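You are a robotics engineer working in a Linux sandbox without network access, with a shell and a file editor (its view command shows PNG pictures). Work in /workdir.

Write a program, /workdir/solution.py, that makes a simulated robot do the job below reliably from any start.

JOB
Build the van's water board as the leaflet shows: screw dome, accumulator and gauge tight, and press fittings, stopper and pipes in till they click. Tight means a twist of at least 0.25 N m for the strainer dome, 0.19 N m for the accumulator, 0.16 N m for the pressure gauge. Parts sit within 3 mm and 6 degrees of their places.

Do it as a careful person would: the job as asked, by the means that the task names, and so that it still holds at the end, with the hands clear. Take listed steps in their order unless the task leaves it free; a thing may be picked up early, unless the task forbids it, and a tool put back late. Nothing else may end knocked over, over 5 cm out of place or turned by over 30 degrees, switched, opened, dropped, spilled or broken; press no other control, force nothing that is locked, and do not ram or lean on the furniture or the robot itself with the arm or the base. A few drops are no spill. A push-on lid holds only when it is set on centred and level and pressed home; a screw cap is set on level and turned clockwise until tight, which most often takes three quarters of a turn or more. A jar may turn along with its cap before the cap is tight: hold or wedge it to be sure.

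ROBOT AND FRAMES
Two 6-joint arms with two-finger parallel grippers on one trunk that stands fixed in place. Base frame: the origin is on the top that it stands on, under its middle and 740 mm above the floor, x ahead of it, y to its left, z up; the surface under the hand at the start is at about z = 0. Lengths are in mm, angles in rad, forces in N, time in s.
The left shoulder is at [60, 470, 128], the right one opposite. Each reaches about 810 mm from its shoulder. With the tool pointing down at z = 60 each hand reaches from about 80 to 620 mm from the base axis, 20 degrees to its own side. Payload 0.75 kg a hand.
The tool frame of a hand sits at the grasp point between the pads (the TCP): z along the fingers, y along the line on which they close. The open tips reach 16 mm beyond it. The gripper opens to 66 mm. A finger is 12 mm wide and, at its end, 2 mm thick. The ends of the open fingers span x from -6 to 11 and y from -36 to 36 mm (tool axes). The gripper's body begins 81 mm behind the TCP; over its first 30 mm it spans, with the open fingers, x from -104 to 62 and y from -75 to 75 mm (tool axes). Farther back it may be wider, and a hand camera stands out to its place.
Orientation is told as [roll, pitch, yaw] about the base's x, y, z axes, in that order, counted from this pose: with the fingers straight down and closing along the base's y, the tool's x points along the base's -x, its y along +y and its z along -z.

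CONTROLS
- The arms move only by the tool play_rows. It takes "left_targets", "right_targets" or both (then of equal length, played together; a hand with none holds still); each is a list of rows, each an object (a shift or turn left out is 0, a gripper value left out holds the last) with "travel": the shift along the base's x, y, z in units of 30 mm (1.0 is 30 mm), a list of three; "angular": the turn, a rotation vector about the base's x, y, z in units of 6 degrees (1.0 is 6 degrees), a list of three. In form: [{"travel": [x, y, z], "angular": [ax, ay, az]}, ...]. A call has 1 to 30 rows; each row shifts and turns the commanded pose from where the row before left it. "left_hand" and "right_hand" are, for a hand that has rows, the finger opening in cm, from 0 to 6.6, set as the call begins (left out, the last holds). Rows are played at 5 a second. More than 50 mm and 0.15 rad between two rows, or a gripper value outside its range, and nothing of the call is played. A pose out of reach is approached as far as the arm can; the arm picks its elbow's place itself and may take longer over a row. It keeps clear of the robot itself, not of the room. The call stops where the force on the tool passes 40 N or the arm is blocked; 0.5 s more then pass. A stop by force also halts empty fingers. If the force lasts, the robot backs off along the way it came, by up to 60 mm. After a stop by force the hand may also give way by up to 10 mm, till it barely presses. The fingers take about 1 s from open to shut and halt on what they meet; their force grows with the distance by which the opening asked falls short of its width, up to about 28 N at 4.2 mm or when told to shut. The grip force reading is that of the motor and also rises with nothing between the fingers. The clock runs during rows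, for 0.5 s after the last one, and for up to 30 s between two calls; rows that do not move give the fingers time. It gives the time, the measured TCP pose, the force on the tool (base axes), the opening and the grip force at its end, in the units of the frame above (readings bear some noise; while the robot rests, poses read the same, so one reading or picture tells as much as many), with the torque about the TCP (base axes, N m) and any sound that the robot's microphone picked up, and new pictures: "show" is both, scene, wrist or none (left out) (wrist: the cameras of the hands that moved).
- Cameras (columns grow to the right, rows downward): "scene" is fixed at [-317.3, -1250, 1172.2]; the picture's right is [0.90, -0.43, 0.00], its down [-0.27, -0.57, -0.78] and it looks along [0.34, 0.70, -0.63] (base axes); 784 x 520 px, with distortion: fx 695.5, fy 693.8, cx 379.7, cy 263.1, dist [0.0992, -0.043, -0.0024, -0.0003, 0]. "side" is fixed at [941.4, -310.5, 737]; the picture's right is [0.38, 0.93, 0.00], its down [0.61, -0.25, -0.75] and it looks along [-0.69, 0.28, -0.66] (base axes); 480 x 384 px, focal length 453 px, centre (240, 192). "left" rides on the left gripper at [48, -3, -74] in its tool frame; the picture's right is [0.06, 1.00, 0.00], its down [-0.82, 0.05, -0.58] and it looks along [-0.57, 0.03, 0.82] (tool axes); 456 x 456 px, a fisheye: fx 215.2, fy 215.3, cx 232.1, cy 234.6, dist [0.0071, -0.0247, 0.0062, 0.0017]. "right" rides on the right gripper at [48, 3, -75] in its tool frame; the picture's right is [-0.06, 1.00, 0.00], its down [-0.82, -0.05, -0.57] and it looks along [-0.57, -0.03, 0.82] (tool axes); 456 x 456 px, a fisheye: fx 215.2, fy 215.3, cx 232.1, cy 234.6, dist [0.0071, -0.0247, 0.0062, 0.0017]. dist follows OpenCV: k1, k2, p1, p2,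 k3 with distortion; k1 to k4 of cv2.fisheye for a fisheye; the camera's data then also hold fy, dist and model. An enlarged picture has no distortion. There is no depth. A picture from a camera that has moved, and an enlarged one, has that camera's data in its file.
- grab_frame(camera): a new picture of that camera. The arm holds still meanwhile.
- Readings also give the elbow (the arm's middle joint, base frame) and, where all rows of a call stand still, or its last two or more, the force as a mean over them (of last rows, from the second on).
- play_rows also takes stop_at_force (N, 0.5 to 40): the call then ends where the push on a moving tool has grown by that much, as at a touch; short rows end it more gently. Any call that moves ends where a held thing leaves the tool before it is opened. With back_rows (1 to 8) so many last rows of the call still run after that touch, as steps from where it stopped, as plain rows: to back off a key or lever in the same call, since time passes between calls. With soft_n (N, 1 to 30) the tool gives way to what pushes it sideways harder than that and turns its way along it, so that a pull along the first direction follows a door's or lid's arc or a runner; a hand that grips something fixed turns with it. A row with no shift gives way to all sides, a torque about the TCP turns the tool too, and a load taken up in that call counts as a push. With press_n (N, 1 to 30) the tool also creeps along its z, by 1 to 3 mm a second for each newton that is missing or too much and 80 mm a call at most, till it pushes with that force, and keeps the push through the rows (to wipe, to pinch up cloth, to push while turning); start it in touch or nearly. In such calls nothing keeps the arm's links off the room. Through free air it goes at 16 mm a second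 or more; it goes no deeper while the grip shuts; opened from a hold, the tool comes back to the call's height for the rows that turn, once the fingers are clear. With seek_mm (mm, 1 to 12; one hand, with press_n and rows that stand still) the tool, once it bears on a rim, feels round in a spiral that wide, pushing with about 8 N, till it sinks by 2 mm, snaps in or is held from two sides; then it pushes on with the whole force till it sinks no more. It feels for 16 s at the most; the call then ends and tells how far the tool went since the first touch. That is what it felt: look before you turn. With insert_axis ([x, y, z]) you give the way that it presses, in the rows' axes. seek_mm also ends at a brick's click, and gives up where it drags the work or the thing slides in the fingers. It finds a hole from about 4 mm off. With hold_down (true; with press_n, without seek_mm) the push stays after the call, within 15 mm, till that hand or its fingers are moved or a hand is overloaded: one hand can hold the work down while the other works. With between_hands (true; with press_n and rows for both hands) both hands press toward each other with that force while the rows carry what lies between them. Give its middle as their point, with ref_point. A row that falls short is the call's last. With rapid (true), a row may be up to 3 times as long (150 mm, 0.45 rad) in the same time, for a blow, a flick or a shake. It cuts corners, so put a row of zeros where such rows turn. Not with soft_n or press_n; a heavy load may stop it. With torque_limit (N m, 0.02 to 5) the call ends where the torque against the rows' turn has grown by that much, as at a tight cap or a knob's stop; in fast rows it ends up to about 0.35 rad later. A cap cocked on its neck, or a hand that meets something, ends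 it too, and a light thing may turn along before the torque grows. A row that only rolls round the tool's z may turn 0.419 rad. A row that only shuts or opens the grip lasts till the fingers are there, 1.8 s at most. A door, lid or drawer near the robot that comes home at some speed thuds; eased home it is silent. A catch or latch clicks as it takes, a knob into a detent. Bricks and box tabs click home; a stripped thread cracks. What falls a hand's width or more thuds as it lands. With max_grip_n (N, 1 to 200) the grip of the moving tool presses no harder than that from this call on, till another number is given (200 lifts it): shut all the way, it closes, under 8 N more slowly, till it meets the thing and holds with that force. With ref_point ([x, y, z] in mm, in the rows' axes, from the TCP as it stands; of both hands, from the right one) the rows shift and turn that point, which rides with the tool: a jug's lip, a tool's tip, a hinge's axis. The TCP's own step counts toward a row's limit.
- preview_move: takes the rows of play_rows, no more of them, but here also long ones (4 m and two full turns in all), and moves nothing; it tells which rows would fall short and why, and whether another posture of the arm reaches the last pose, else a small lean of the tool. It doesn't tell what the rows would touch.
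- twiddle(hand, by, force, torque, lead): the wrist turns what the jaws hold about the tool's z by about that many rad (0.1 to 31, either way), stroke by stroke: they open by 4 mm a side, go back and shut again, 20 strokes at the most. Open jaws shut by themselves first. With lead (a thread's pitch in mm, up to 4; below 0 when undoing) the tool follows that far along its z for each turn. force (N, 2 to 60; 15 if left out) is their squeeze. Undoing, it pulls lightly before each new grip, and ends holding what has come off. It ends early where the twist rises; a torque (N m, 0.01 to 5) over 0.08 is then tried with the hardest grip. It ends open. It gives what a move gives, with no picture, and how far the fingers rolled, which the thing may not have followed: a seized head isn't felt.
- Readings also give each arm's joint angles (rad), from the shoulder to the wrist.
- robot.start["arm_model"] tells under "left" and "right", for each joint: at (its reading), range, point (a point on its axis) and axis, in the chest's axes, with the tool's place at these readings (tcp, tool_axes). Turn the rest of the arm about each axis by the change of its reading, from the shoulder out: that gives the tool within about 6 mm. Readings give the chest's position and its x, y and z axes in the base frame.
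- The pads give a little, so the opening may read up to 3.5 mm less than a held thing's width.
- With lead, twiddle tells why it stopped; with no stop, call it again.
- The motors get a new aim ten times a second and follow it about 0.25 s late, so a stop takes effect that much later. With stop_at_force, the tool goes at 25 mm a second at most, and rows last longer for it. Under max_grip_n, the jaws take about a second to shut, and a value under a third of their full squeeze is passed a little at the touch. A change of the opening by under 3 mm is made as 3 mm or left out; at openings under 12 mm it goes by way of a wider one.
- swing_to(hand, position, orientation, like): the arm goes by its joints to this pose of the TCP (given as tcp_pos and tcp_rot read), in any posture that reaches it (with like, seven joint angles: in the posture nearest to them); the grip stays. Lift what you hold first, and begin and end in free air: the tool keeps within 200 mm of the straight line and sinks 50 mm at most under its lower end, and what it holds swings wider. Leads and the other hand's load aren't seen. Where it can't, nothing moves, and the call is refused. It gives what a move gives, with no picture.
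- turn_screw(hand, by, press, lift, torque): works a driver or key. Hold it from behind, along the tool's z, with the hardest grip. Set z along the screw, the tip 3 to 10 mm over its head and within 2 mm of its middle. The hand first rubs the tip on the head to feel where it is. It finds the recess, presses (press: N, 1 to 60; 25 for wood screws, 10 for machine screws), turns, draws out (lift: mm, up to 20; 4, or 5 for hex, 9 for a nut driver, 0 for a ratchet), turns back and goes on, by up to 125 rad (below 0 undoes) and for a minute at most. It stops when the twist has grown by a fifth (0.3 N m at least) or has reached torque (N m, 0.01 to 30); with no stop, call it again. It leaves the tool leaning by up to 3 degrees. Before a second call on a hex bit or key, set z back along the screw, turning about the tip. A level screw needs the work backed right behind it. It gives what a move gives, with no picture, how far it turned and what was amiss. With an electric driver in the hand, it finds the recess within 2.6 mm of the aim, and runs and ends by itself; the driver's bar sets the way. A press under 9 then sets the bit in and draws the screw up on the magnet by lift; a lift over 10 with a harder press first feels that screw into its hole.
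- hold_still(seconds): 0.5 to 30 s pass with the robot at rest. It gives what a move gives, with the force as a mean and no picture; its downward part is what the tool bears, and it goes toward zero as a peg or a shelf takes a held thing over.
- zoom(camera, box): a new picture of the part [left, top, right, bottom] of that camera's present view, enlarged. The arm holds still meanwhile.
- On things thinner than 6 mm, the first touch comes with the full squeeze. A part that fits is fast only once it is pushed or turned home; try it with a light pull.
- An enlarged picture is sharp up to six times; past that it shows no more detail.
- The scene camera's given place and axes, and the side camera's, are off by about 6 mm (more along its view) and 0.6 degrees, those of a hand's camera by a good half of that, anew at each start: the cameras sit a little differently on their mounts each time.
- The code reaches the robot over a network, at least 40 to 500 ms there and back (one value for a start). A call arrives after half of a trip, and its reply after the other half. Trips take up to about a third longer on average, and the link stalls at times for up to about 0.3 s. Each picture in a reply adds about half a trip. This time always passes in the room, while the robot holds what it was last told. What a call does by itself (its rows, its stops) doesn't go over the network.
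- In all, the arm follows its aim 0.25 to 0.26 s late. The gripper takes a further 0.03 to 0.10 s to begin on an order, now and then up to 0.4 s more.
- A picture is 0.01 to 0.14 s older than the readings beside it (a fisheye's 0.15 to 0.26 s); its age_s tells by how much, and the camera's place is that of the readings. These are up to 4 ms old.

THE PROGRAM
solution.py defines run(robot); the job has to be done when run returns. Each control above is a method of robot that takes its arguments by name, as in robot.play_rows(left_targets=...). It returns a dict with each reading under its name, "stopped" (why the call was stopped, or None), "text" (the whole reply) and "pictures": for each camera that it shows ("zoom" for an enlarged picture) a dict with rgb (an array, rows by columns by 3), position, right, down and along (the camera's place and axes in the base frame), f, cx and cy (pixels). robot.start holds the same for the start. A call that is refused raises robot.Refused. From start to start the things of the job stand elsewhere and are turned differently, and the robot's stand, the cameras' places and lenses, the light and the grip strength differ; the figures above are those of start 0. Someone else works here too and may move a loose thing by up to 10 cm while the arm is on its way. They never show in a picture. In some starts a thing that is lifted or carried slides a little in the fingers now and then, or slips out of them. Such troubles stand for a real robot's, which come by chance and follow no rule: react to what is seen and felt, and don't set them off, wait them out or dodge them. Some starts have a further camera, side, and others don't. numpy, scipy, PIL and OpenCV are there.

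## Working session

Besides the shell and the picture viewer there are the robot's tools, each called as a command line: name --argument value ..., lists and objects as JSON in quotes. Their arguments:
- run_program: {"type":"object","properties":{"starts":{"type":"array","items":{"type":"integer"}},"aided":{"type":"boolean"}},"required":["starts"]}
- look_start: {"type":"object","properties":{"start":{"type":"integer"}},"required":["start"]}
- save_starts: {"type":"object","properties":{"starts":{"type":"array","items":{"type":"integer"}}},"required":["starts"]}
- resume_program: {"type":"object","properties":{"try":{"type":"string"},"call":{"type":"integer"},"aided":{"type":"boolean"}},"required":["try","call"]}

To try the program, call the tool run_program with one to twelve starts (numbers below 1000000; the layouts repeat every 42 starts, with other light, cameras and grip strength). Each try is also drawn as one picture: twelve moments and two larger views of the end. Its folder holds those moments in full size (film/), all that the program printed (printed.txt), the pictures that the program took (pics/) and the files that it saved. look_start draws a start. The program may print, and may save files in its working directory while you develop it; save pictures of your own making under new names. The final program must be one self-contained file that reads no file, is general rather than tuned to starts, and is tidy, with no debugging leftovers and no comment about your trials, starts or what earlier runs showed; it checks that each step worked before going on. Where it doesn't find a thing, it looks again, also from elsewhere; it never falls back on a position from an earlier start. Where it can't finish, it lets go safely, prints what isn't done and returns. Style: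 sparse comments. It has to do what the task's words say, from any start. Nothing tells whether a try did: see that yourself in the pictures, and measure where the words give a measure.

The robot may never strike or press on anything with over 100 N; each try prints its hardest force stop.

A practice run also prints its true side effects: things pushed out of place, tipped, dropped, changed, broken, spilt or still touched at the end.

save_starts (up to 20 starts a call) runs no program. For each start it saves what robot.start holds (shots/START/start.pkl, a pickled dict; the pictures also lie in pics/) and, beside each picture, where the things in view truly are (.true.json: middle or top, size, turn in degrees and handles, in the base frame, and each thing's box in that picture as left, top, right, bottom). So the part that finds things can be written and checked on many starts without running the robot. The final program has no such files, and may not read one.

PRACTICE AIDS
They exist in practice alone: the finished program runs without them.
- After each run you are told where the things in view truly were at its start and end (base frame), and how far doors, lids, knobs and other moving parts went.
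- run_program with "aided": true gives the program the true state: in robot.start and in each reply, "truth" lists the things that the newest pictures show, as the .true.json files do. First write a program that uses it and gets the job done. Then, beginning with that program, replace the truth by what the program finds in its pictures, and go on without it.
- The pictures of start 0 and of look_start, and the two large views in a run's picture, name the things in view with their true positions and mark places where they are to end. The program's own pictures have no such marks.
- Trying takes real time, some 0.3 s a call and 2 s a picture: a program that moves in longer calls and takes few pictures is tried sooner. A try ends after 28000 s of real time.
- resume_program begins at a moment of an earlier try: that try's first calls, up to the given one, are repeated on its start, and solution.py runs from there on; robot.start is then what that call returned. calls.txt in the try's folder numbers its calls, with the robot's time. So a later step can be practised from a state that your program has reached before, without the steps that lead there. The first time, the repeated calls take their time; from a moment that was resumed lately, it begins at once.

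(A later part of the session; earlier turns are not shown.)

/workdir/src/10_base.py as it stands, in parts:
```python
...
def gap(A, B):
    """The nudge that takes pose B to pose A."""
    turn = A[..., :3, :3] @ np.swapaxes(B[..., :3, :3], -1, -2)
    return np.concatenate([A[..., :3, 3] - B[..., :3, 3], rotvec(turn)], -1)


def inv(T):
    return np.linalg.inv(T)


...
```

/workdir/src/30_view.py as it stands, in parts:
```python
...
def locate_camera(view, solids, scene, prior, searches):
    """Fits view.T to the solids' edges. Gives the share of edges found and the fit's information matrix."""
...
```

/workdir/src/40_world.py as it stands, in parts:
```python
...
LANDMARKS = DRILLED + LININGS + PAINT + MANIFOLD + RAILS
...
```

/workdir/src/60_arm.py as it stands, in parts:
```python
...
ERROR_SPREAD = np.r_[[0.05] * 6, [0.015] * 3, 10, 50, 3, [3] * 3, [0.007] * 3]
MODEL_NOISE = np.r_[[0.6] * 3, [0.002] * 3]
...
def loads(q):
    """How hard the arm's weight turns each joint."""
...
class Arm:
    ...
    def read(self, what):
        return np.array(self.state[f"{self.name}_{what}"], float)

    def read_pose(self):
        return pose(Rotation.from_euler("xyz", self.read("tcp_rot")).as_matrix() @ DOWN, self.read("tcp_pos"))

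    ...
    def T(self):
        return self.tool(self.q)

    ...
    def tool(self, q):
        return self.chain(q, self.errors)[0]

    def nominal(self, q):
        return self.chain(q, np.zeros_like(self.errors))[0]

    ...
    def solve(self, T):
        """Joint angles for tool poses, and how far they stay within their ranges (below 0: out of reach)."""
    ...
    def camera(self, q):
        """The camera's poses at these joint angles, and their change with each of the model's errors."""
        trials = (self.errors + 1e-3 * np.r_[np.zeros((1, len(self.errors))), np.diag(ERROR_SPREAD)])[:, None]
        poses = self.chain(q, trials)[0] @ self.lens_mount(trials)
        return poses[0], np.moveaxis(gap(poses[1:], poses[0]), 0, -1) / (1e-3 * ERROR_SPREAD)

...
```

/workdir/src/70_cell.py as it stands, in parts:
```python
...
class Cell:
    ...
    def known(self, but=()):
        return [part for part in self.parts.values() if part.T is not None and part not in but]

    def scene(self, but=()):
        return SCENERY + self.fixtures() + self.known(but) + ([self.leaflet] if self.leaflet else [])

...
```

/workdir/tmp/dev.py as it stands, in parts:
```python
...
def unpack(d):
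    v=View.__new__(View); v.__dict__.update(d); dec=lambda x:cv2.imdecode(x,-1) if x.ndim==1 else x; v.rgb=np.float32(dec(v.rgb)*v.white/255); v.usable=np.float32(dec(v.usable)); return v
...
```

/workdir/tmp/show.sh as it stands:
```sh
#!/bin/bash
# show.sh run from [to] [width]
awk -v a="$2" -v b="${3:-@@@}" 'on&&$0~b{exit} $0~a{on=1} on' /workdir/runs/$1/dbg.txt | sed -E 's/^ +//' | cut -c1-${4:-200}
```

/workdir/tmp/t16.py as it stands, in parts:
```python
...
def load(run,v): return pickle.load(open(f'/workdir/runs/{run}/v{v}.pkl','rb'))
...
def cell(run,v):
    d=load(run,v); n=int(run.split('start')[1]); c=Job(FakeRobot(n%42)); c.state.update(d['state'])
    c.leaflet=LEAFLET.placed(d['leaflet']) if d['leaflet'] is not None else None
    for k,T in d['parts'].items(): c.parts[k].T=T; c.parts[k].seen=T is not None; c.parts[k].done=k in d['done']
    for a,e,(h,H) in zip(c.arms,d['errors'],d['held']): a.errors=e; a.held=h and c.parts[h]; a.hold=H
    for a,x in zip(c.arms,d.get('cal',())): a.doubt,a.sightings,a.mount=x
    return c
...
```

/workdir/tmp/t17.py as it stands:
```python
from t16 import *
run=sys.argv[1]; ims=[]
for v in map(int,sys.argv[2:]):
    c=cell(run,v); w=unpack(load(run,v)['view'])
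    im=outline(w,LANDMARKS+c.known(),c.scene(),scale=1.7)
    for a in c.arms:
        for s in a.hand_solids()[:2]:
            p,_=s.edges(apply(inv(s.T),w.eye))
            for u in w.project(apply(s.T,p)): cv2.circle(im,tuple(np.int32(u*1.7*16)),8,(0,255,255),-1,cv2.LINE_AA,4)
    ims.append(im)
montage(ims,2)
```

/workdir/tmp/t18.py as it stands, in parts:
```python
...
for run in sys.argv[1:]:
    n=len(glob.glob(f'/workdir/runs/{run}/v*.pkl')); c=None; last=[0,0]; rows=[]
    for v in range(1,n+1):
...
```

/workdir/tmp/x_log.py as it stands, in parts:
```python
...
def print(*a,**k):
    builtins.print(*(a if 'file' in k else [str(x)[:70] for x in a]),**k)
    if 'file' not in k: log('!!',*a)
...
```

```bash
cd /workdir/tmp; ./show.sh ../runs/022_start17 x 2>/dev/null; cd ..; tmp/show.sh 022_start17 "INSTALL red pipe" "#790" 160; tmp/show.sh 021_start33 "INSTALL blue pipe" "CHECK" 160; cd tmp; python t17.py 022_start17 114 115
```

```text
INSTALL red pipe
PICK red pipe right tilt 1.7 at 54.0 open 30.0 [380.6 -232.1 9.2] [-.01 .03 1.0]
#775 t1512 l11 [363.6 472.3 335.0] 12.5 F [0 0 -3]
#776 t1515 r13 [379.6 -227.1 108.4] 1.6 F [-2 0 2]
look111 r .86 [-.09 .04 -.13]
seen red pipe [380.1 -230.7 48.9] [-.00 .02 1.0] moved [-.14 .27 -.26] [20.3 .66 1.3]
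#778 t1517 r3 [379.7 -229.5 94.8] 1.4 F [1 1 3]
#779 t1519 r6 [379.7 -230.1 63.8] .95 F [0 1 2]
#780 t1522 r5 [379.8 -230.6 63.0] 1.1 F [0 1 4] w 10.3 33.2
#781 t1524 r6 tip [379.9 -231.6 39.7] [-.00 .02] F [0 1 -5] w 10.2 32.8
HOVER red pipe right tilt .00 at 54.0 open 30.0 [294.0 -36.0 80.5] [.00 .00 1.0]
#782 t1528 r17 tip [292.4 -37.1 119.0] [.00 -.00] F [-6 -12 -5] w 10.2 32.9
look112 r .92 [.25 .03 .07]
#784 t1532 l14 [382.3 46.5 203.9] 46.5 F [-10 7 -3]
look113 l .89 [-.08 .19 -.08]
hold [112, 113] [25.8 .64 1.3] [19.3 .51 1.5] [-1.2 -.70 -.51 .20 -1.3 -.01]
#786 t1534 r3 tip [294.7 -35.7 103.8] [-.00 -.00] F [1 1 2] w 10.2 33.1
look114 r .95 [-.04 .10 .03]
look115 l .89 [-.04 .08 -.02]
hold [114, 115] [15.5 .50 1.3] [21.8 .53 1.6] [1.0 .25 -18.0 .14 -.53 .01]
#789 t1537 r5 tip [294.3 -35.6 114.1] [-.01 -.02] F [2 5 14] w 10.2 32.8
INSTALL blue pipe
PICK blue pipe right tilt 29.7 at 54.0 open 30.0 [379.9 -299.9 9.4] [-.00 .00 1.0]
#725 t1712 l24 [366.4 467.9 333.3] 10.4 F [-6 -2 -6]
#726 t1714 r2 [294.4 -107.1 118.4] .34 F [0 -3 -2] w 30.0 .00
#727 t1717 r10 [386.8 -323.2 103.2] 29.5 F [0 0 3]
look108 r .86 [-.98 -.09 -1.0]
seen blue pipe [380.2 -298.6 49.7] [.00 -.00 1.0] moved [.43 1.2 .30] [74.2 .94 2.0]
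#729 t1720 r3 [384.1 -313.9 92.8] 30.3 F [1 0 3]
#730 t1722 r6 [380.2 -297.6 64.1] 30.3 F [1 0 4]
#731 t1724 r5 [379.7 -297.7 63.3] 30.3 F [0 -1 4] w 10.2 33.2
#732 t1726 r6 tip [379.3 -298.9 39.4] [.00 .00] F [0 0 -4] w 10.2 32.8
HOVER blue pipe right tilt 30.0 at 54.0 open 30.0 [294.0 108.0 80.5] [.00 .00 1.0]
#733 t1733 r28 tip [294.5 110.0 126.3] [-.00 -.02] F [2 2 4] w 10.2 33.1
look109 r .95 [.11 -.09 .26]
#735 t1739 l22 [240.0 164.6 179.2] 47.0 F [-1 0 2]
look110 l .90 [-.19 .35 -.93]
hold [109, 110] [84.3 .95 2.0] [27.0 .53 1.9] [-.06 -1.0 -2.3 .40 1.1 -.19]
#737 t1742 r4 tip [294.3 106.3 97.9] [-.00 .01] F [7 19 3] w 10.2 33.1
#738 t1744 r2 tip [293.8 107.3 100.8] [.00 .01] F [0 3 -3] w 10.2 33.1
look111 r .91 [.39 .19 .38]
look112 l .90 [-.08 .06 -.07]
hold [111, 112] [42.2 .69 1.7] [57.4 .80 1.7] [-4.7 .42 -7.1 -.12 .42 .08]
#741 t1747 r3 tip [295.3 108.7 105.1] [-.01 -.01] F [5 17 4] w 10.2 32.5
#742 t1749 r2 tip [294.1 107.7 98.2] [.00 -.00] F [-2 -8 0] w 10.2 32.8
#743 t1750 r2 tip [294.2 108.3 97.5] [-.00 .00] F [3 4 3] w 10.2 33.0
#744 t1751 r2 tip [294.0 107.8 96.1] [.00 -.00] F [7 19 2] w 10.2 33.0
#745 t1753 r4 tip [294.4 107.1 93.7] [.00 .00] F [4 9 3] w 10.2 32.8
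#746 t1756 r9 tip [294.4 107.8 90.1] [.00 .01] F [-4 -11 0] w 10.2 32.6
#747 t1758 r5 tip [294.7 108.6 89.7] [-.00 -.01] F [4 12 9] w 10.2 32.7
press 14
#748 t1760 r5 tip [294.8 109.1 88.7] [-.00 -.01] F [1 4 15] w 10.2 33.2 heard: snap
press 0
#749 t1762 r5 tip [294.1 109.0 88.7] [-.00 -.01] F [-5 -12 -8] w 10.2 33.0
#750 t1763 r2 [293.6 109.1 131.6] 31.8 F [2 5 1] w 30.2 .00
#751 t1766 r6 [288.1 88.0 170.1] 31.4 F [5 15 2]
```

View /workdir/tmp/a.png

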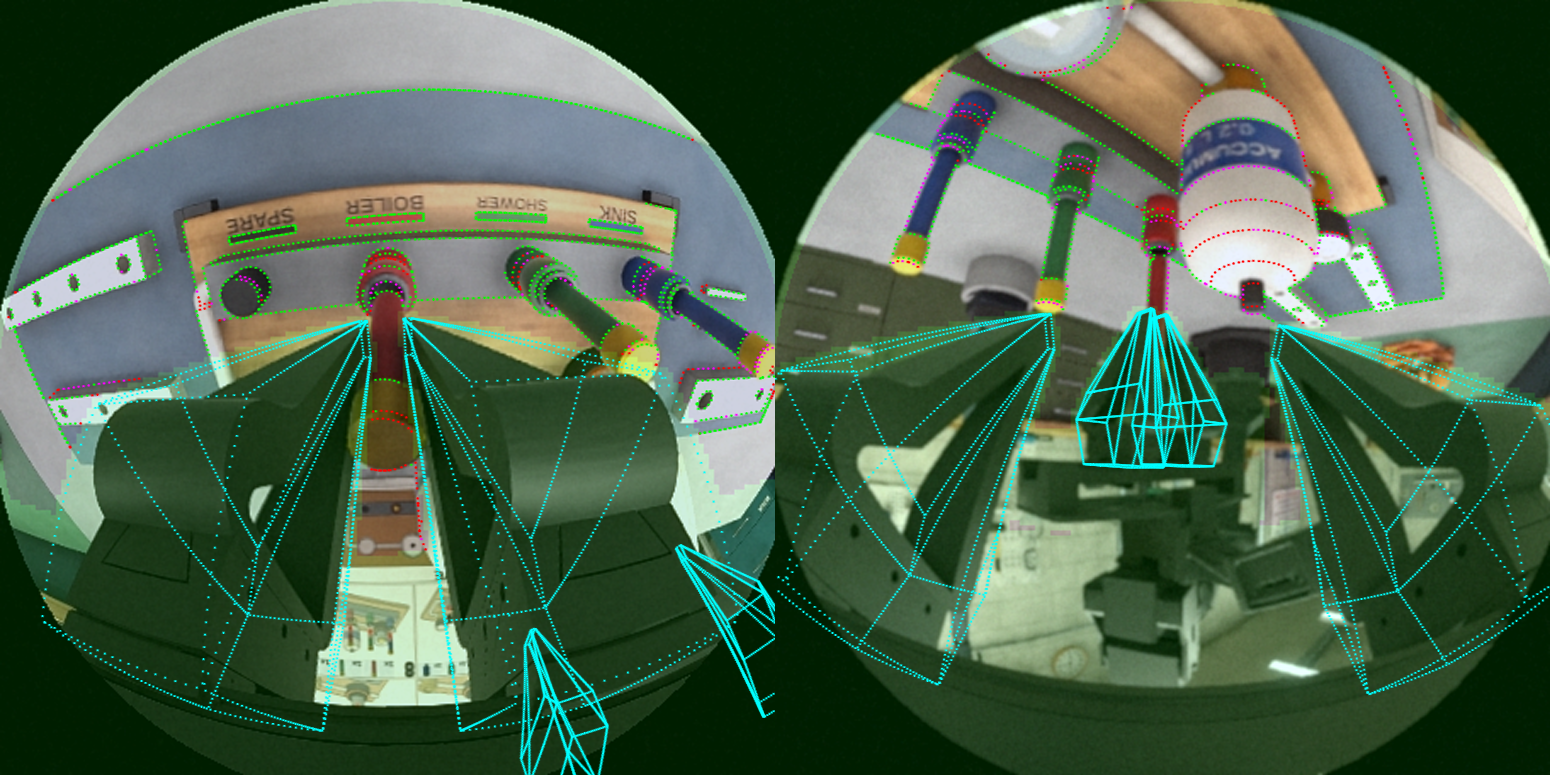

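```bash
cd /workdir/tmp; cat > t19.py <<'E'
from t16 import *
# leave-future-out prediction residuals against extra regressors
data=[]
for run in sorted(os.path.basename(p) for p in glob.glob('/workdir/runs/02[12]_*')):
    n=len(glob.glob(f'/workdir/runs/{run}/v*.pkl'))
    if run=='022_start7': n=150
    if n<100: continue
    c=cell(run,n)
    for a in c.arms: data.append((run,a))
def feats(a,q):
    pitch=q[:,1]+q[:,2]-np.pi/2; T=a.tool(q); qq=q+a.errors[:6]
    l3=np.cos(pitch)*np.sin(qq[:,3])*np.sin(qq[:,4]); l5=T[:,2,1]*a.sign; L=loads(q)
    return {'l3':(3,l3),'t3':(3,np.tanh(l3/.1)),'l5':(5,l5),'t5':(5,np.tanh(l5/.1)),'t4':(4,np.tanh(L[:,4]/.03)),'x4':(4,T[:,2,2]*np.cos(q[:,5])),'x3':(3,np.sin(q[:,5])*np.cos(pitch)),'c0':(0,l3),'s0':(0,q[:,0]),'s1':(1,q[:,1]),'s2':(2,q[:,2]),'s3':(3,q[:,3]),'s4':(4,q[:,4]),'s5':(5,q[:,5])}
P=[]
for run,a in data:
    q,seen,blur=map(np.array,zip(*a.sightings)); model,J=a.camera(q); miss=gap(seen,model)
    W=np.linalg.cholesky(inv(blur+np.diag(MODEL_NOISE**2))).swapaxes(1,2)
    P.append((a,q,J,miss,W,feats(a,q)))
def trial(keys):
    cs=[];chi=[]
    for a,q,J,miss,W,F in P:
        JJ=np.concatenate([J]+[(J[:,:,F[k][0]]*F[k][1][:,None])[...,None] for k in keys],2)
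        A=(W@JJ).reshape(-1,JJ.shape[2]); b=(W@miss[...,None]).ravel(); sp=np.r_[ERROR_SPREAD,[.03]*len(keys)]
        x=np.linalg.solve(A.T@A+np.diag(sp**-2),A.T@b-np.r_[a.errors,[0]*len(keys)]/sp**2); cs.append(x[6:9].tolist()+x[18:].tolist()); cs[-1][:3]=x[6:9]+a.errors[6:9]
        chi+=list(((b-A@x).reshape(-1,6)**2).sum(1))
    print(keys,'chi mean %.2f'%np.mean(chi),np.percentile(chi,[50,90,99,100]),'coef',np.mean(cs,0)*1e3,'sd',np.std(cs,0)*1e3)
trial([])
for k in P[0][5]: trial([k])
trial(['l3','t3']); trial(['l3','t3','l5','t5','t4','x4','x3']); trial(['s0','s1','s2','s3','s4','s5']); trial(list(P[0][5]))
E
python t19.py
```

```text
[] chi mean 4.73 [ 2.93 10.3  29.91 89.19] coef [ 0.74 -1.93 -1.51] sd [2.04 7.66 6.41]
['l3'] chi mean 4.66 [ 2.85 10.2  29.72 84.75] coef [ 0.77 -1.92 -1.74  0.18] sd [2.06 7.61 6.16 2.4 ]
['t3'] chi mean 4.67 [ 2.89 10.17 29.39 78.2 ] coef [ 0.77 -1.91 -1.73  0.1 ] sd [2.04 7.69 6.26 1.05]
['l5'] chi mean 4.71 [ 2.87 10.29 29.88 89.19] coef [ 0.74 -1.92 -1.58 -3.81] sd [2.04 7.68 6.41 4.92]
['t5'] chi mean 4.71 [ 2.87 10.29 29.89 89.19] coef [ 0.74 -1.94 -1.56 -0.71] sd [2.04 7.67 6.42 0.9 ]
['t4'] chi mean 4.71 [ 2.9  10.24 29.83 87.6 ] coef [ 0.74 -2.1  -1.93  0.04] sd [2.   7.66 8.23 0.88]
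['x4'] chi mean 4.71 [ 2.91 10.23 29.86 89.61] coef [ 0.73 -1.8  -1.79 -0.04] sd [2.06 7.63 6.88 0.9 ]
['x3'] chi mean 4.70 [ 2.9  10.25 29.89 88.6 ] coef [ 0.78 -1.97 -1.84 -0.13] sd [2.06 7.53 6.51 0.98]
['c0'] chi mean 4.69 [ 2.83 10.24 29.86 87.85] coef [ 0.95 -2.   -0.96 -0.55] sd [1.81 7.55 6.32 1.03]
['s0'] chi mean 4.72 [ 2.91 10.32 29.66 89.8 ] coef [ 0.71 -1.95 -1.61 -0.06] sd [2.09 7.68 6.37 0.75]
['s1'] chi mean 4.68 [ 2.88 10.33 29.53 90.13] coef [-1.3  -0.83 -1.84  1.75] sd [8.23 8.59 6.59 6.73]
['s2'] chi mean 4.64 [ 2.85 10.16 28.76 82.53] coef [-0.61 -3.92 -1.05 -1.41] sd [2.66 8.77 6.85 1.43]
['s3'] chi mean 4.67 [ 2.87 10.2  29.74 85.3 ] coef [ 0.79 -2.01 -1.84  0.22] sd [2.02 7.71 6.16 1.57]
['s4'] chi mean 4.67 [ 2.83 10.17 28.38 89.13] coef [ 0.72 -2.13  1.34  1.32] sd [2.09 7.65 7.42 1.74]
['s5'] chi mean 4.68 [ 2.89 10.26 29.46 88.59] coef [ 0.8  -2.14 -1.69 -0.3 ] sd [2.05 7.64 6.31 0.36]
['l3', 't3'] chi mean 4.63 [ 2.87 10.17 28.48 75.95] coef [ 0.77 -1.92 -1.74  0.27 -0.05] sd [2.07 7.55 6.14 3.43 1.48]
['l3', 't3', 'l5', 't5', 't4', 'x4', 'x3'] chi mean 4.51 [ 2.77  9.91 28.24 74.63] coef [ 0.81 -2.08 -2.36  0.13 -0.09 -3.77 -0.07  0.04  0.07 -0.09] sd [ 2.07  7.62  7.5   3.37  1.49 15.18  2.89  0.84  1.64  1.83]
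['s0', 's1', 's2', 's3', 's4', 's5'] chi mean 4.44 [ 2.68 10.03 26.99 80.42] coef [-0.45 -3.3  -0.29 -0.23  0.08 -1.02  0.07  0.72 -0.27] sd [8.61 9.8  7.28 0.77 6.85 1.45 1.67 1.5  0.39]
['l3', 't3', 'l5', 't5', 't4', 'x4', 'x3', 'c0', 's0', 's1', 's2', 's3', 's4', 's5'] chi mean 4.23 [ 2.6   9.5  25.48 69.66] coef [-0.72 -2.98  1.17  0.25 -0.1  -0.63 -0.53 -0.16  0.02  0.26 -0.25 -0.38  0.35 -0.98 -0.15  0.8  -0.27] sd [ 8.77  9.5   8.75  5.9   1.62 13.09  2.55  0.91  1.95  2.01  1.32  0.99  6.97  1.46  4.23  1.79  0.46]
```

```bash
cd /workdir/tmp; cat > t20.py <<'E'
from t16 import *
run=sys.argv[1]
for v in map(int,sys.argv[2:]):
    c=cell(run,v); d=load(run,v); w=unpack(d['view']); a=c.arms[d['arm']=='right']; T0=w.T
    print(v,'q',a.q,'raw',a.read('joint angles'),'tcp gap',gap(a.read_pose(),a.nominal(a.q))*[1,1,1,57,57,57])
    print(' sight',gap(a.sightings[-1][1],T0)*[1,1,1,57,57,57],np.sqrt(np.diag(a.sightings[-1][2]))*[1,1,1,57,57,57])
    for L in (LANDMARKS,LANDMARKS+[p for p in c.known() if p.done]):
        w.T=T0
        sh,inf=locate_camera(w,L,c.scene(),np.diag([.01]*3+[100]*3),(14,10,6,3,2))
        g=gap(w.T,T0); J=a.camera(a.q[None])[1][0][:,:6]
        print(' ',round(sh,2),g*[1,1,1,57,57,57],'joints deg',np.linalg.solve(J,g)*57,'sd',np.sqrt(np.diag(inv(inf)))*[1,1,1,57,57,57])
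E
python t20.py 022_start7 134 136 138 144; grep -n "#85[5-7]\|^85[4-8]" ../runs/022_start7/calls.txt | cut -c1-200
```

```text
134 q [ 0.64  0.85  0.52  0.85  1.91 -1.48] raw [ 0.64  0.85  0.    0.52  0.85  1.91 -1.48] tcp gap [-0.01 -0.05  0.02  0.02  0.04  0.  ]
 sight [-1.94  1.23 -3.21  0.61 -0.55 -0.19] [0.52 1.67 0.67 0.1  0.12 0.09]
  0.91 [-2.25  5.35 -3.35  0.46 -0.6  -0.15] joints deg [-0.14 -3.39  6.95 -1.41 -2.21 -3.15] sd [0.52 0.6  0.67 0.09 0.11 0.09]
  0.76 [-1.95  4.48 -2.46  0.55 -0.7  -0.28] joints deg [-0.05 -2.78  5.58 -1.41 -1.66 -2.66] sd [0.22 0.17 0.21 0.05 0.06 0.05]
136 q [ 0.64  0.85  0.52  0.85  1.91 -1.48] raw [ 0.64  0.85  0.    0.52  0.85  1.91 -1.48] tcp gap [-0.02 -0.03 -0.03  0.06 -0.    0.01]
 sight [-2.37  1.49 -2.56  0.47 -0.6  -0.15] [0.53 1.33 0.7  0.1  0.12 0.1 ]
  0.9 [-2.71  5.38 -2.78  0.33 -0.63 -0.1 ] joints deg [-0.13 -3.74  7.52 -1.39 -2.48 -3.36] sd [0.53 0.61 0.68 0.09 0.11 0.09]
  0.75 [-2.37  4.32 -1.66  0.45 -0.76 -0.24] joints deg [-0.03 -3.    5.86 -1.4  -1.83 -2.73] sd [0.22 0.18 0.21 0.05 0.06 0.05]
138 q [ 0.65  0.85  0.51  0.85  1.91 -1.48] raw [ 0.65  0.85  0.    0.51  0.85  1.91 -1.48] tcp gap [ 0.02 -0.03  0.02  0.04  0.07  0.  ]
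 sight [-2.17  0.99 -2.1   0.35 -0.46 -0.06] [0.56 1.98 0.74 0.11 0.12 0.1 ]
  0.87 [-2.49  5.23 -2.42  0.18 -0.48  0.  ] joints deg [-0.18 -3.64  7.31 -1.16 -2.46 -3.19] sd [0.57 0.64 0.72 0.1  0.12 0.1 ]
  0.76 [-2.39  4.1  -1.2   0.31 -0.66 -0.15] joints deg [-0.04 -3.    5.82 -1.22 -1.88 -2.63] sd [0.24 0.18 0.23 0.05 0.06 0.05]
144 q [ 0.66  0.34  1.39  0.84  1.36 -1.46] raw [ 0.66  0.34  0.    1.39  0.84  1.36 -1.46] tcp gap [ 0.   -0.13  0.01  0.03 -0.04  0.05]
 sight [ 0.2   0.45 -0.66 -0.01  0.04  0.02] [0.45 1.2  0.47 0.09 0.1  0.07]
  0.94 [ 0.22  0.72 -0.74 -0.03  0.06  0.04] joints deg [-0.1  -0.02  0.19  0.09 -0.04 -0.16] sd [0.44 1.15 0.47 0.09 0.1  0.08]
  0.8 [ 0.08  1.24 -0.63 -0.06  0.02  0.05] joints deg [-0.14 -0.14  0.34  0.12 -0.08 -0.25] sd [0.19 0.15 0.18 0.05 0.05 0.05]
854:854 1560.8 s play_rows
855:855 1560.9 s grab_frame
856:856 1567.8 s play_rows
857:857 1568.8 s play_rows
858:858 1568.9 s grab_frame
```

```bash
cd /workdir; tmp/show.sh 022_start4 "INSTALL seal" "END seal" 150 | grep -v "^look" | awk '/SEARCH/{s=1} /PICK/{s=0} !(s&&/^#/)' | head -90
```

```text
INSTALL seal
SEARCH seal
UNSEEN accumulator [7.6 .37 .71] [.73 .16 .35]
seen seal [324.9 250.0 19.0] [-.00 .00 1.0] [60.7 .91 2.1] [54.7 .88 2.1]
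seen screen [217.2 221.2 30.7] [-.01 -.01 1.0] [50.4 .77 1.6]
seen blue fitting [398.2 -443.8 13.6] [-.03 -1.0 -.08] [54.8 .78 1.9] [54.1 .78 1.9]
seen green fitting [421.5 -364.7 21.3] [.54 .84 -.01] [29.2 .61 1.6] [24.3 .57 1.5]
seen red fitting [308.7 -286.3 21.6] [.47 .88 -.02] [43.8 .78 1.8] [41.9 .76 1.8]
seen blue pipe [379.5 -299.8 49.0] [.00 .00 1.0] [25.9 .81 1.2] [.00 .00 .65]
seen green pipe [379.5 -369.0 49.4] [.00 -.00 1.0] [25.3 .80 1.3]
seen red pipe [379.9 -230.1 49.2] [-.00 .01 1.0] [33.6 .91 1.4]
seen gauge [306.4 373.2 32.4] [-.02 -.01 1.0] [71.0 .79 1.8] [70.4 .79 1.8]
seen stopper [290.5 -203.9 20.2] [-.02 -1.0 .03] [32.6 .84 1.2] [2.7 .48 .98]
seen dome [230.0 354.7 32.7] [-.00 .01 1.0] [36.8 .85 1.9]
PICK seal left tilt 9.9 at 13.8 open 23.2 [324.9 250.0 17.0] [-.00 .00 1.0]
#27 t85 r13 [364.2 -474.0 330.3] 7.9 F [6 1 5]
#28 t87 l2 [366.0 524.4 331.6] 11.8 F [0 -1 3] w 22.9 .10
#29 t90 l12 [336.4 225.2 76.4] 9.5 F [2 1 3]
seen seal [325.1 249.9 18.9] [.00 .02 1.0] moved [.25 -.09 -.13] [53.4 .92 1.7]
#31 t92 l3 [334.6 225.2 63.2] 10.3 F [1 -2 3]
#32 t94 l6 [334.8 224.3 36.8] 8.9 F [4 -2 10]
#33 t96 l3 [335.0 224.9 36.7] 8.7 F [7 -2 15]
#34 t97 l3 [334.3 225.4 37.1] 8.8 F [7 0 20]
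#35 t98 l3 [334.1 225.2 37.1] 8.9 F [10 -2 26]
!! seal: the fingers do not get round it
#36 t100 l2 [334.1 225.1 37.2] 8.9 F [10 -1 25] w 34.8 .00
#37 t102 l6 [318.2 231.6 62.2] 14.1 F [0 0 -4]
SEARCH seal
seen seal [325.0 249.7 18.6] [-.00 -.00 1.0] moved [-.08 -.25 -.30] [26.1 .67 1.5] [6.1 .38 1.2]
PICK seal left tilt .24 at 16.0 open 23.2 [325.0 249.7 16.6] [-.00 -.00 1.0]
#45 t119 l2 [280.4 366.5 166.5] 35.7 F [3 0 0] w 22.9 .00
#46 t123 l18 [320.7 225.6 77.5] .33 F [-4 5 -1]
seen seal [324.8 250.4 18.4] [-.01 .00 1.0] moved [-.22 .69 -.15] [53.1 .92 1.6]
#48 t125 l3 [319.9 226.0 64.8] .40 F [1 0 3]
#49 t127 l6 [319.4 226.5 32.4] .42 F [0 0 2]
#50 t129 l5 [319.8 226.6 31.5] .43 F [1 -1 4] w 4.8 33.2
#51 t131 l6 tip [325.3 250.1 48.2] [-.01 -.00] F [-1 1 -5] w 4.8 33.1
HOVER seal left tilt .00 at 16.0 open 23.2 [382.0 108.0 65.0] [.00 .00 1.0]
#53 t140 l38 tip [380.9 107.1 88.2] [.00 .00] F [-6 8 -2] w 4.8 32.7
#55 t145 r17 [410.5 34.5 151.6] 46.7 F [-9 -8 -2]
hold [20, 21] [45.9 .85 1.1] [44.9 .84 1.1] [2.6 .93 -.31 -.19 -.88 .25]
#57 t147 l3 tip [381.5 107.5 72.7] [-.00 -.00] F [0 -1 2] w 4.8 33.2
hold [22, 23] [47.4 .86 1.1] [48.3 .87 1.1] [.40 -.26 .05 .19 -.23 .02]
#60 t149 l2 tip [381.5 107.2 66.4] [.00 .00] F [0 -2 2] w 4.8 33.1
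#61 t150 l2 tip [381.3 107.9 64.2] [.00 -.00] F [-2 2 1] w 4.8 32.5
#62 t152 l2 tip [381.5 108.5 64.1] [.00 -.00] F [4 -4 -2] w 4.8 33.0
#63 t153 l2 tip [382.7 107.2 65.5] [-.00 .01] F [6 -8 -1] w 4.8 33.0
#64 t154 l2 [360.8 117.8 79.6] 1.2 F [8 -8 0] w 22.9 .00
#65 t156 l6 [360.7 118.9 123.4] 1.3 F [0 1 -4]
CHECK seal
seen seal [382.7 107.3 59.0] [.13 -.14 .98] moved [.00 .10 -8.5] [74.1 .94 1.7] [72.0 .93 1.7]
PUSH_DOWN seal
#68 t161 r17 [367.2 -476.7 329.2] 7.3 F [7 0 4]
#69 t163 l2 [362.0 118.6 127.0] 1.5 F [2 -3 -2] w 47.7 .10
#70 t165 l8 [382.0 108.7 105.3] .04 F [-7 8 -1]
#72 t167 l2 [382.5 108.2 105.4] .12 F [-7 7 -2]
#73 t168 l4 [382.6 108.1 87.1] .06 F [1 0 3]
#74 t169 l2 [381.7 107.4 85.6] .05 F [2 0 2]
#75 t172 l10 [380.7 109.0 70.3] .52 F [0 0 12]
press 8
#76 t174 l5 [380.6 109.1 70.3] .38 F [-1 2 8]
press 16
#77 t176 l5 [380.2 109.1 69.3] .50 F [-4 4 17]
press 0
#78 t177 l5 [380.0 109.4 69.8] .67 F [-5 6 -2]
#79 t179 l5 [381.9 107.3 104.1] .24 F [2 -3 -3]
CHECK seal
#81 t184 r17 [417.8 19.8 135.7] 46.7 F [-9 -8 0]
seen seal [382.3 107.4 57.5] [.10 -.22 .97] moved [-.39 .08 -1.5] [77.6 .92 1.7] [76.1 .92 1.7]
PUSH_DOWN seal
#83 t189 r17 [366.7 -478.1 330.9] 7.9 F [7 1 4]
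#84 t190 l3 [382.1 108.4 104.8] .11 F [8 -10 0]
#86 t192 l2 [381.6 108.9 105.9] .08 F [-5 6 -1]
#87 t193 l4 [382.3 108.1 87.7] .34 F [1 0 3]
#88 t194 l2 [381.6 108.7 85.1] .21 F [-3 6 -1]
#89 t196 l2 [382.7 107.3 87.8] .04 F [-6 9 -1]
#90 t197 l2 [381.3 107.5 84.5] .21 F [8 -8 0]
#91 t199 l9 [380.3 109.7 70.2] .58 F [1 0 13]
press 8
#92 t201 l5 [380.1 109.7 70.1] .44 F [2 -1 11]
press 16
#93 t203 l5 [379.9 109.7 69.3] .48 F [-2 1 20]
press 0
#94 t204 l5 [379.9 109.8 69.5] .53 F [-1 0 0]
#95 t206 l5 [381.2 108.9 102.5] .36 F [0 0 -4]
CHECK seal
#97 t211 r17 [419.4 21.8 136.4] 46.8 F [-8 -8 0]
seen seal [382.1 107.3 57.5] [.02 -.24 .97] moved [-.14 -.04 -.07] [74.8 .92 1.6] [74.6 .91 1.6]
PUSH_DOWN seal
#99 t216 r17 [366.3 -477.9 332.9] 7.7 F [7 1 5]
```

```bash
cd /workdir; for s in 28 19 8 2; do echo == $s; grep -B7 -A3 '^!!' runs/022_start$s/dbg.txt | grep -v "^  look" | sed -E 's/^ +//' | cut -c1-210 | grep -v "built" | head -48; done | head -120
```

```text
== 28
#103 t232 r15 [429.1 -2.4 205.5] 46.7 F [-11 -9 -2]
hold [33, 34] [-1.1 .36 -.23] [-.25 .47 -.03] [-2.1 .35 -.55 .39 -2.9 -.03]
#105 t234 l3 tip [383.7 108.9 103.5] [-.00 .00] F [-6 6 -2] w 50.7 15.3
!! dome: it does not show in the hand
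#108 t238 l5 tip [382.9 108.8 134.4] [.00 .00] F [-9 10 -4] w 50.7 15.2
SET_DOWN dome left tilt 2.7 at 29.5 open 66.0 [325.4 402.8 9.6] [-.00 .04 1.0]
#109 t242 l14 tip [326.1 402.0 41.6] [-.01 .04] F [6 -2 -1] w 50.7 14.6
--
PICK accumulator left tilt 21.7 at 68.0 open 66.0 [264.2 382.9 37.8] [-.99 -.15 -.03]
#258 t559 r17 [362.8 -479.3 328.2] 7.2 F [1 0 -5]
#259 t562 l10 [183.5 370.5 79.2] 21.6 F [5 -3 1]
seen accumulator [200.7 373.7 35.9] [-.99 -.15 -.04] moved [.28 .36 .05] [55.1 .65 1.1]
#261 t564 l3 [184.4 370.5 65.6] 22.1 F [0 0 4]
#262 t566 l6 [195.1 368.3 49.6] 22.6 F [-1 -2 15] left hand out of reach, approached as far as the arm can: row 4 (row 4: the arm would meet the robot's body; short by 4.0 mm and 0.0 rad) [1.1 -.48 2.7 -.58 .87
!! accumulator: the arm fell short
#263 t568 l6 [175.8 371.2 87.1] 22.1 F [1 2 -4]
PICK accumulator left tilt 44.3 at 71.9 open 66.0 [264.5 383.1 38.3] [-.99 -.15 -.04]
#264 t575 l29 [164.7 358.0 71.6] 44.3 F [-2 5 0]
seen accumulator [200.8 373.1 36.1] [-.99 -.14 -.03] moved [.03 -.63 .18] [55.6 .70 .96]
#266 t577 l3 [173.3 360.4 62.6] 43.4 F [-2 -1 2]
#267 t579 l6 [194.0 361.5 42.2] 43.5 F [0 -11 6]
#268 t580 l3 [194.3 362.0 42.1] 43.5 F [3 -13 3] left hand out of reach, approached as far as the arm can: row 1 (row 1: the arm would meet the robot's body; short by 3.0 mm and 0.017 rad) [1.5 -.15 2.7 -.90 1.
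!! accumulator: the arm fell short
#269 t582 l2 [194.4 361.9 42.1] 43.5 F [2 -12 4] w 64.0 .00
#270 t584 l6 [165.1 362.0 73.2] 43.7 F [1 1 -5]
PICK accumulator left tilt 21.5 at 68.0 open 66.0 [264.6 382.4 37.7] [-.99 -.14 -.03]
!! accumulator: no clear way for the left arm
#271 t586 l6 [137.4 349.9 104.5] 43.6 F [2 0 -5]
PICK accumulator left tilt 43.7 at 71.9 open 66.0 [264.6 382.4 37.7] [-.99 -.14 -.03]
#272 t592 l26 [165.6 358.3 73.0] 43.2 F [1 -1 3]
seen accumulator [203.3 369.0 36.1] [-.99 -.10 -.03] moved [2.5 -4.1 .04] [22.1 .41 1.4]
#274 t595 l3 [175.7 358.6 62.5] 43.9 F [-2 -1 2]
#275 t597 l6 [197.8 362.5 42.6] 44.0 F [0 -8 5]
#276 t598 l2 [198.5 363.8 41.8] 44.1 F [6 -8 6]
#277 t599 l2 [198.4 364.1 41.8] 44.2 F [12 -9 4]
#278 t600 l2 [198.3 364.2 41.6] 44.1 F [7 -14 1] left hand out of reach, approached as far as the arm can: row 1 (row 1: the arm would meet the robot's body; short by 3.0 mm and 0.017 rad) [1.5 -.16 2.7 -.93 1.
!! accumulator: the arm fell short
#279 t602 l2 [198.3 364.2 41.5] 44.1 F [8 -12 1] w 64.4 .00
#280 t604 l6 [164.1 362.9 70.1] 43.3 F [1 1 -6]
PICK accumulator left tilt 26.2 at 70.1 open 66.0 [267.4 375.5 38.0] [-.99 -.10 -.03]
--
CHECK red pipe
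seen red pipe [293.3 -36.4 119.3] [.01 .02 1.0] moved [.20 .40 -.90] [46.0 .86 1.6] [45.0 .86 1.5]
END red pipe True real 3445 cpu 86
#946 t1926 l15 [365.7 517.2 335.8] 13.9 F [4 0 3]
#947 t1931 r16 [364.4 -478.7 333.3] 7.4 F [7 -1 4]
== 19
INSTALL dome
PICK dome left tilt 3.9 at 30.0 open 66.0 [239.1 305.6 9.4] [-.07 .01 1.0]
#93 t190 r16 [365.7 -481.9 333.3] 10.2 F [6 1 4]
#94 t191 l2 [383.5 104.8 125.6] .93 F [6 -8 -1] w 65.9 .00
#95 t198 l28 [234.8 307.1 83.8] 3.8 F [0 0 2]
UNSEEN dome [-.01 .01 -2.3]
!! dome: it is not where it was
SEARCH dome
#97 t200 l5 [256.8 303.0 201.9] 1.2 F [-2 1 -4]
--
#124 t244 l6 [391.3 108.3 86.9] 10.5 F [-10 10 -2]
CHECK dome
seen dome [381.3 108.0 80.5] [.05 .02 1.0] moved [-3.4 -.21 -2.6] [44.3 .76 2.6] [28.6 .64 2.2]
SCREW dome
#127 t248 r15 [365.1 -481.6 331.0] 10.1 F [6 0 4]
!! dome: no clear way for the left arm
#128 t251 l6 [397.9 106.5 130.4] 10.5 F [-11 11 -4]
SCREW dome
#129 t254 l12 [375.0 116.3 136.6] 14.5 F [0 0 3]
--
CHECK red pipe
seen red pipe [293.7 -36.0 119.5] [.01 -.00 1.0] moved [.19 .24 -.60] [36.0 .81 1.5] [34.9 .79 1.5]
END red pipe True real 2642 cpu 77
#804 t1451 l16 [365.2 518.2 336.0] 13.6 F [6 0 7]
#805 t1455 r17 [363.8 -482.1 331.6] 10.3 F [0 0 3]
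== 8
END seal True real 388 cpu 42
INSTALL screen
PICK screen left tilt .86 at 32.0 open 47.5 [244.6 215.3 8.9] [.01 -.01 1.0]
#85 t187 r15 [366.4 -482.6 330.1] 11.5 F [-1 0 -5]
#86 t189 l11 [244.8 214.7 85.3] .87 F [5 -5 -1]
UNSEEN screen [-.00 .00 -1.1]
!! screen: it is not where it was
SEARCH screen
#88 t191 l2 [244.6 214.4 85.4] .51 F [4 -5 0] w 65.9 .00
#89 t193 l5 [231.7 231.9 201.6] 1.1 F [0 1 -4]
--
#250 t501 l6 [98.6 120.9 72.1] 10.4 F [1 0 -4]
seen accumulator [101.7 120.0 29.3] [1.0 .01 -.01] moved [.66 -.17 .03] [54.0 .66 1.0]
PICK accumulator left tilt 40.4 at 68.0 open 66.0 [37.2 119.7 29.8] [1.0 .01 -.01]
#252 t505 l11 [135.4 123.9 64.4] 40.1 F [-5 7 0]
UNSEEN accumulator [8.8 .47 .45]
!! accumulator: it is not where it was
#254 t507 l6 [164.7 123.0 97.1] 39.9 F [0 1 -5]
SEARCH accumulator
#255 t508 l4 [189.1 115.0 179.6] 24.0 F [0 1 -4]
--
INSTALL blue fitting
PICK blue fitting right tilt 39.4 at 52.8 open 42.0 [137.3 -118.1 11.7] [.03 -1.0 .01]
#685 t1234 l21 [366.1 520.8 329.1] 10.8 F [0 0 -5]
#686 t1236 r2 [384.2 -104.4 135.3] .68 F [7 6 0] w 42.2 .00
#687 t1240 r20 [139.8 -194.5 56.6] 39.2 F [4 3 0] right hand out of reach, approached as far as the arm can: row 19 (row 19: the arm would meet the robot's body; short by 3.0 mm and 0.017 rad) [.95 -.39 2.8 1.2
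#688 t1241 r2 [139.8 -194.7 56.3] 39.2 F [5 4 0] right hand out of reach, approached as far as the arm can: row 1 (row 1: the arm would meet the robot's body; short by 5.0 mm and 0.052 rad) [.95 -.39 2.8 1.2 .4
#689 t1242 r2 [139.7 -194.8 56.2] 39.2 F [5 4 0] right hand out of reach, approached as far as the arm can: row 1 (row 1: the arm would meet the robot's body; short by 5.0 mm and 0.035 rad) [.95 -.39 2.8 1.2 .4
!! blue fitting: the arm fell short
PICK blue fitting right tilt 19.4 at 50.1 open 42.0 [137.3 -118.1 11.7] [.03 -1.0 .01]
#690 t1243 r6 [138.2 -183.7 65.1] 19.6 F [-1 -5 -2]
--
CHECK red pipe
seen red pipe [293.9 -36.1 118.9] [.02 .00 1.0] moved [.19 .01 -.50] [31.1 .76 1.5] [30.1 .74 1.4]
END red pipe True real 2877 cpu 91
#932 t1631 l15 [365.9 520.1 335.7] 11.1 F [6 1 5]
#933 t1635 r16 [366.6 -483.1 329.2] 11.8 F [7 0 5]
== 2
#728 t1464 r2 [313.2 -356.8 51.9] 40.4 F [4 -2 -4]
#729 t1466 r6 [327.8 -341.3 28.8] 40.9 F [-4 -2 2]
#730 t1468 r2 [328.5 -340.4 28.5] 40.9 F [-1 -2 2]
#731 t1469 r2 [325.9 -340.8 26.7] 40.5 F [1 1 2]
#732 t1470 r2 [326.8 -341.0 27.1] 40.4 F [-4 -1 1]
#733 t1472 r5 [327.3 -340.8 27.4] 40.5 F [-4 0 2] w 22.7 30.5
#734 t1475 r6 [329.9 -341.6 58.0] 40.3 F [-1 -1 -1] stopped in row 6 (right hand): the held thing left the tool; the commanded pose is now the measured one
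!! red fitting: it slipped out of the fingers
```

```bash
cd /workdir; tmp/show.sh 022_start4 "#99 t216" "END seal" 150 | grep -E "^(PICK|PUSH|SET|HOVER|seen|UNSEEN|!!|hold|SEARCH)| w " | head -70; for s in 1 2 4 7 8 13 17 19 22 28 31 39; do echo -n "$s: "; tmp/show.sh 022_start$s "INSTALL seal" "END seal" | grep -A5 -E "^CHECK" | grep -E "seen" | awk '{printf "%s %s %s %s %s | ", $3,$4,$5,$6,$7}'; echo; done
```

```text
seen seal [382.1 107.4 57.1] [-.01 -.24 .97] moved [-.04 .02 -.42] [74.5 .91 1.6] [74.1 .91 1.7]
PICK seal left tilt 22.0 at 15.8 open 23.2 [382.1 107.8 55.1] [-.01 -.24 .97]
#115 t244 l2 [383.2 107.5 107.7] .40 F [7 -7 -1] w 22.9 .10
seen seal [382.1 107.6 56.7] [-.01 -.24 .97] moved [.02 .27 -.37] [55.0 .95 1.6]
#120 t258 l5 [364.6 117.3 75.1] 21.8 F [4 -5 -4] w 10.0 32.6
!! seal: the fingers missed it
#121 t260 l2 [363.4 119.3 75.8] 22.2 F [2 -5 -1] w 21.8 .00
SEARCH seal
#123 t264 l2 [357.7 103.6 116.9] 22.2 F [-2 4 0] w 65.9 .00
UNSEEN accumulator [7.6 .35 .82] [.94 .21 .24]
seen seal [381.7 107.9 57.4] [.00 -.26 .96] [73.8 .92 2.0]
seen screen [217.2 221.2 30.9] [-.01 .02 -1.0] [60.8 .85 1.6] [60.0 .85 1.6]
seen blue fitting [398.4 -444.0 13.5] [-.03 -1.0 -.07] [59.0 .83 1.9] [56.4 .81 1.9]
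seen green fitting [421.7 -364.8 21.1] [.55 .84 -.01] [51.6 .79 1.7] [45.7 .74 1.7]
seen red fitting [309.0 -286.5 21.2] [.46 .89 .01] [61.5 .90 1.8] [61.3 .90 1.8]
seen blue pipe [379.9 -299.7 49.0] [-.01 -.01 1.0] [19.9 .77 1.1] [.00 .00 .78]
seen green pipe [379.8 -369.6 49.0] [-.00 .00 1.0] [33.9 .90 1.3]
seen red pipe [380.2 -230.7 49.6] [-.01 .02 1.0] [32.0 .90 1.3]
seen gauge [306.5 372.9 32.4] [-.02 .00 1.0] [72.9 .80 1.8] [72.3 .79 1.8]
seen stopper [290.5 -204.1 19.7] [-.01 -1.0 .01] [33.0 .83 1.3] [2.4 .45 .93]
seen dome [231.3 354.4 33.4] [-.05 .03 1.0] [34.0 .79 2.0]
PUSH_DOWN seal
#150 t339 l2 [366.2 522.9 334.2] 11.8 F [-3 0 -3] w 48.1 .10
seen seal [381.5 107.7 57.0] [.01 -.23 .97] moved [-.19 -.21 -.42] [74.9 .92 1.6] [73.8 .91 1.6]
PUSH_DOWN seal
seen seal [381.5 107.4 57.6] [-.01 -.26 .96] moved [-.07 -.26 .59] [77.1 .93 1.6] [77.0 .93 1.6]
PUSH_DOWN seal
seen seal [381.5 107.4 57.5] [-.01 -.26 .97] moved [-.00 -.01 -.10] [80.0 .95 1.6] [77.3 .93 1.6]
PICK seal left tilt 29.6 at 14.1 open 23.2 [381.5 108.0 55.6] [-.01 -.26 .97]
#192 t416 l2 [382.5 106.4 107.5] .30 F [6 -7 0] w 22.9 .00
seen seal [381.5 107.5 57.3] [-.01 -.26 .96] moved [.05 .08 -.19] [43.9 .85 1.6]
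#197 t433 l5 [379.2 126.3 74.5] 29.8 F [-2 -1 2] w 9.6 33.0
!! seal: the fingers missed it
#198 t434 l2 [381.2 129.7 73.9] 29.8 F [-2 3 2] w 21.8 .00
SEARCH seal
#200 t438 l2 [359.9 125.4 113.2] 29.7 F [0 1 -4] w 65.9 .10
seen accumulator [409.6 250.2 80.4] [.00 .01 1.0] [35.2 .64 1.1]
seen seal [381.7 107.2 57.8] [-.00 -.28 .96] [67.4 .90 2.0] [11.3 .50 1.1]
seen screen [217.2 220.8 30.8] [.01 -.00 1.0] [51.3 .79 1.6] [50.2 .78 1.6]
seen blue fitting [398.3 -443.8 13.7] [-.02 -1.0 -.08] [58.9 .82 1.9] [58.8 .82 1.9]
seen green fitting [421.8 -364.7 21.0] [.54 .84 .00] [42.7 .73 1.7] [42.5 .72 1.7]
seen red fitting [309.0 -286.5 21.2] [.46 .89 .00] [53.1 .85 1.8] [36.6 .74 1.6]
seen blue pipe [380.0 -300.0 48.9] [-.01 .00 1.0] [17.9 .77 1.1] [.00 .00 .73]
seen green pipe [379.9 -369.7 49.2] [-.00 .01 1.0] [34.9 .92 1.3]
seen red pipe [379.7 -229.5 49.4] [.00 -.01 1.0] [35.8 .91 1.3]
seen gauge [306.3 372.9 32.6] [-.01 .00 1.0] [70.9 .80 1.7] [70.4 .80 1.7]
seen stopper [290.4 -204.2 19.5] [-.01 -1.0 .02] [34.8 .86 1.3] [4.5 .36 .91]
seen dome [231.9 355.2 33.7] [-.07 -.01 1.0] [42.1 .81 2.3]
PUSH_DOWN seal
#227 t513 l2 [366.1 523.3 331.2] 11.7 F [1 0 1] w 48.1 .00
seen seal [381.1 108.8 51.3] [-.00 -.01 1.0] moved [-.58 1.6 -6.6] [61.5 .90 1.6] [60.3 .90 1.6]
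1: [381.9 108.9 61.4] [.01 .04 | [381.8 108.4 51.3] [-.00 .00 | 
2: [382.4 108.0 58.5] [.15 -.01 | [382.3 108.0 51.3] [.01 -.01 | 
4: [382.7 107.3 59.0] [.13 -.14 | [382.3 107.4 57.5] [.10 -.22 | [382.1 107.3 57.5] [.02 -.24 | [382.1 107.4 57.1] [-.01 -.24 | [381.5 107.7 57.0] [.01 -.23 | [381.5 107.4 57.6] [-.01 -.26 | [381.5 107.4 57.5] [-.01 -.26 | [381.1 108.8 51.3] [-.00 -.01 | 
7: [381.8 108.2 59.3] [.07 -.02 | [382.3 107.6 51.5] [-.00 -.00 | 
8: [381.4 107.8 59.4] [.06 -.06 | [382.0 107.6 51.6] [-.00 -.01 | 
13: [382.1 107.9 59.1] [.03 -.05 | [381.3 108.2 51.6] [-.00 -.01 | 
17: [381.9 108.3 58.5] [.06 -.02 | [382.1 107.9 51.4] [.01 -.01 | 
19: [380.9 108.4 58.1] [-.22 .09 | [381.7 108.0 51.4] [-.00 -.00 | 
22: [381.6 107.7 59.1] [.06 -.05 | [381.4 107.6 51.1] [-.01 -.00 | 
28: [382.6 108.2 59.5] [.06 -.02 | [382.3 108.1 51.5] [.01 -.01 | 
31: [382.2 108.1 58.6] [.07 -.01 | [382.0 108.2 51.2] [.01 -.00 | 
39: [382.3 109.0 60.5] [.08 .05 | [382.1 108.7 51.3] [-.01 .01 | 
```

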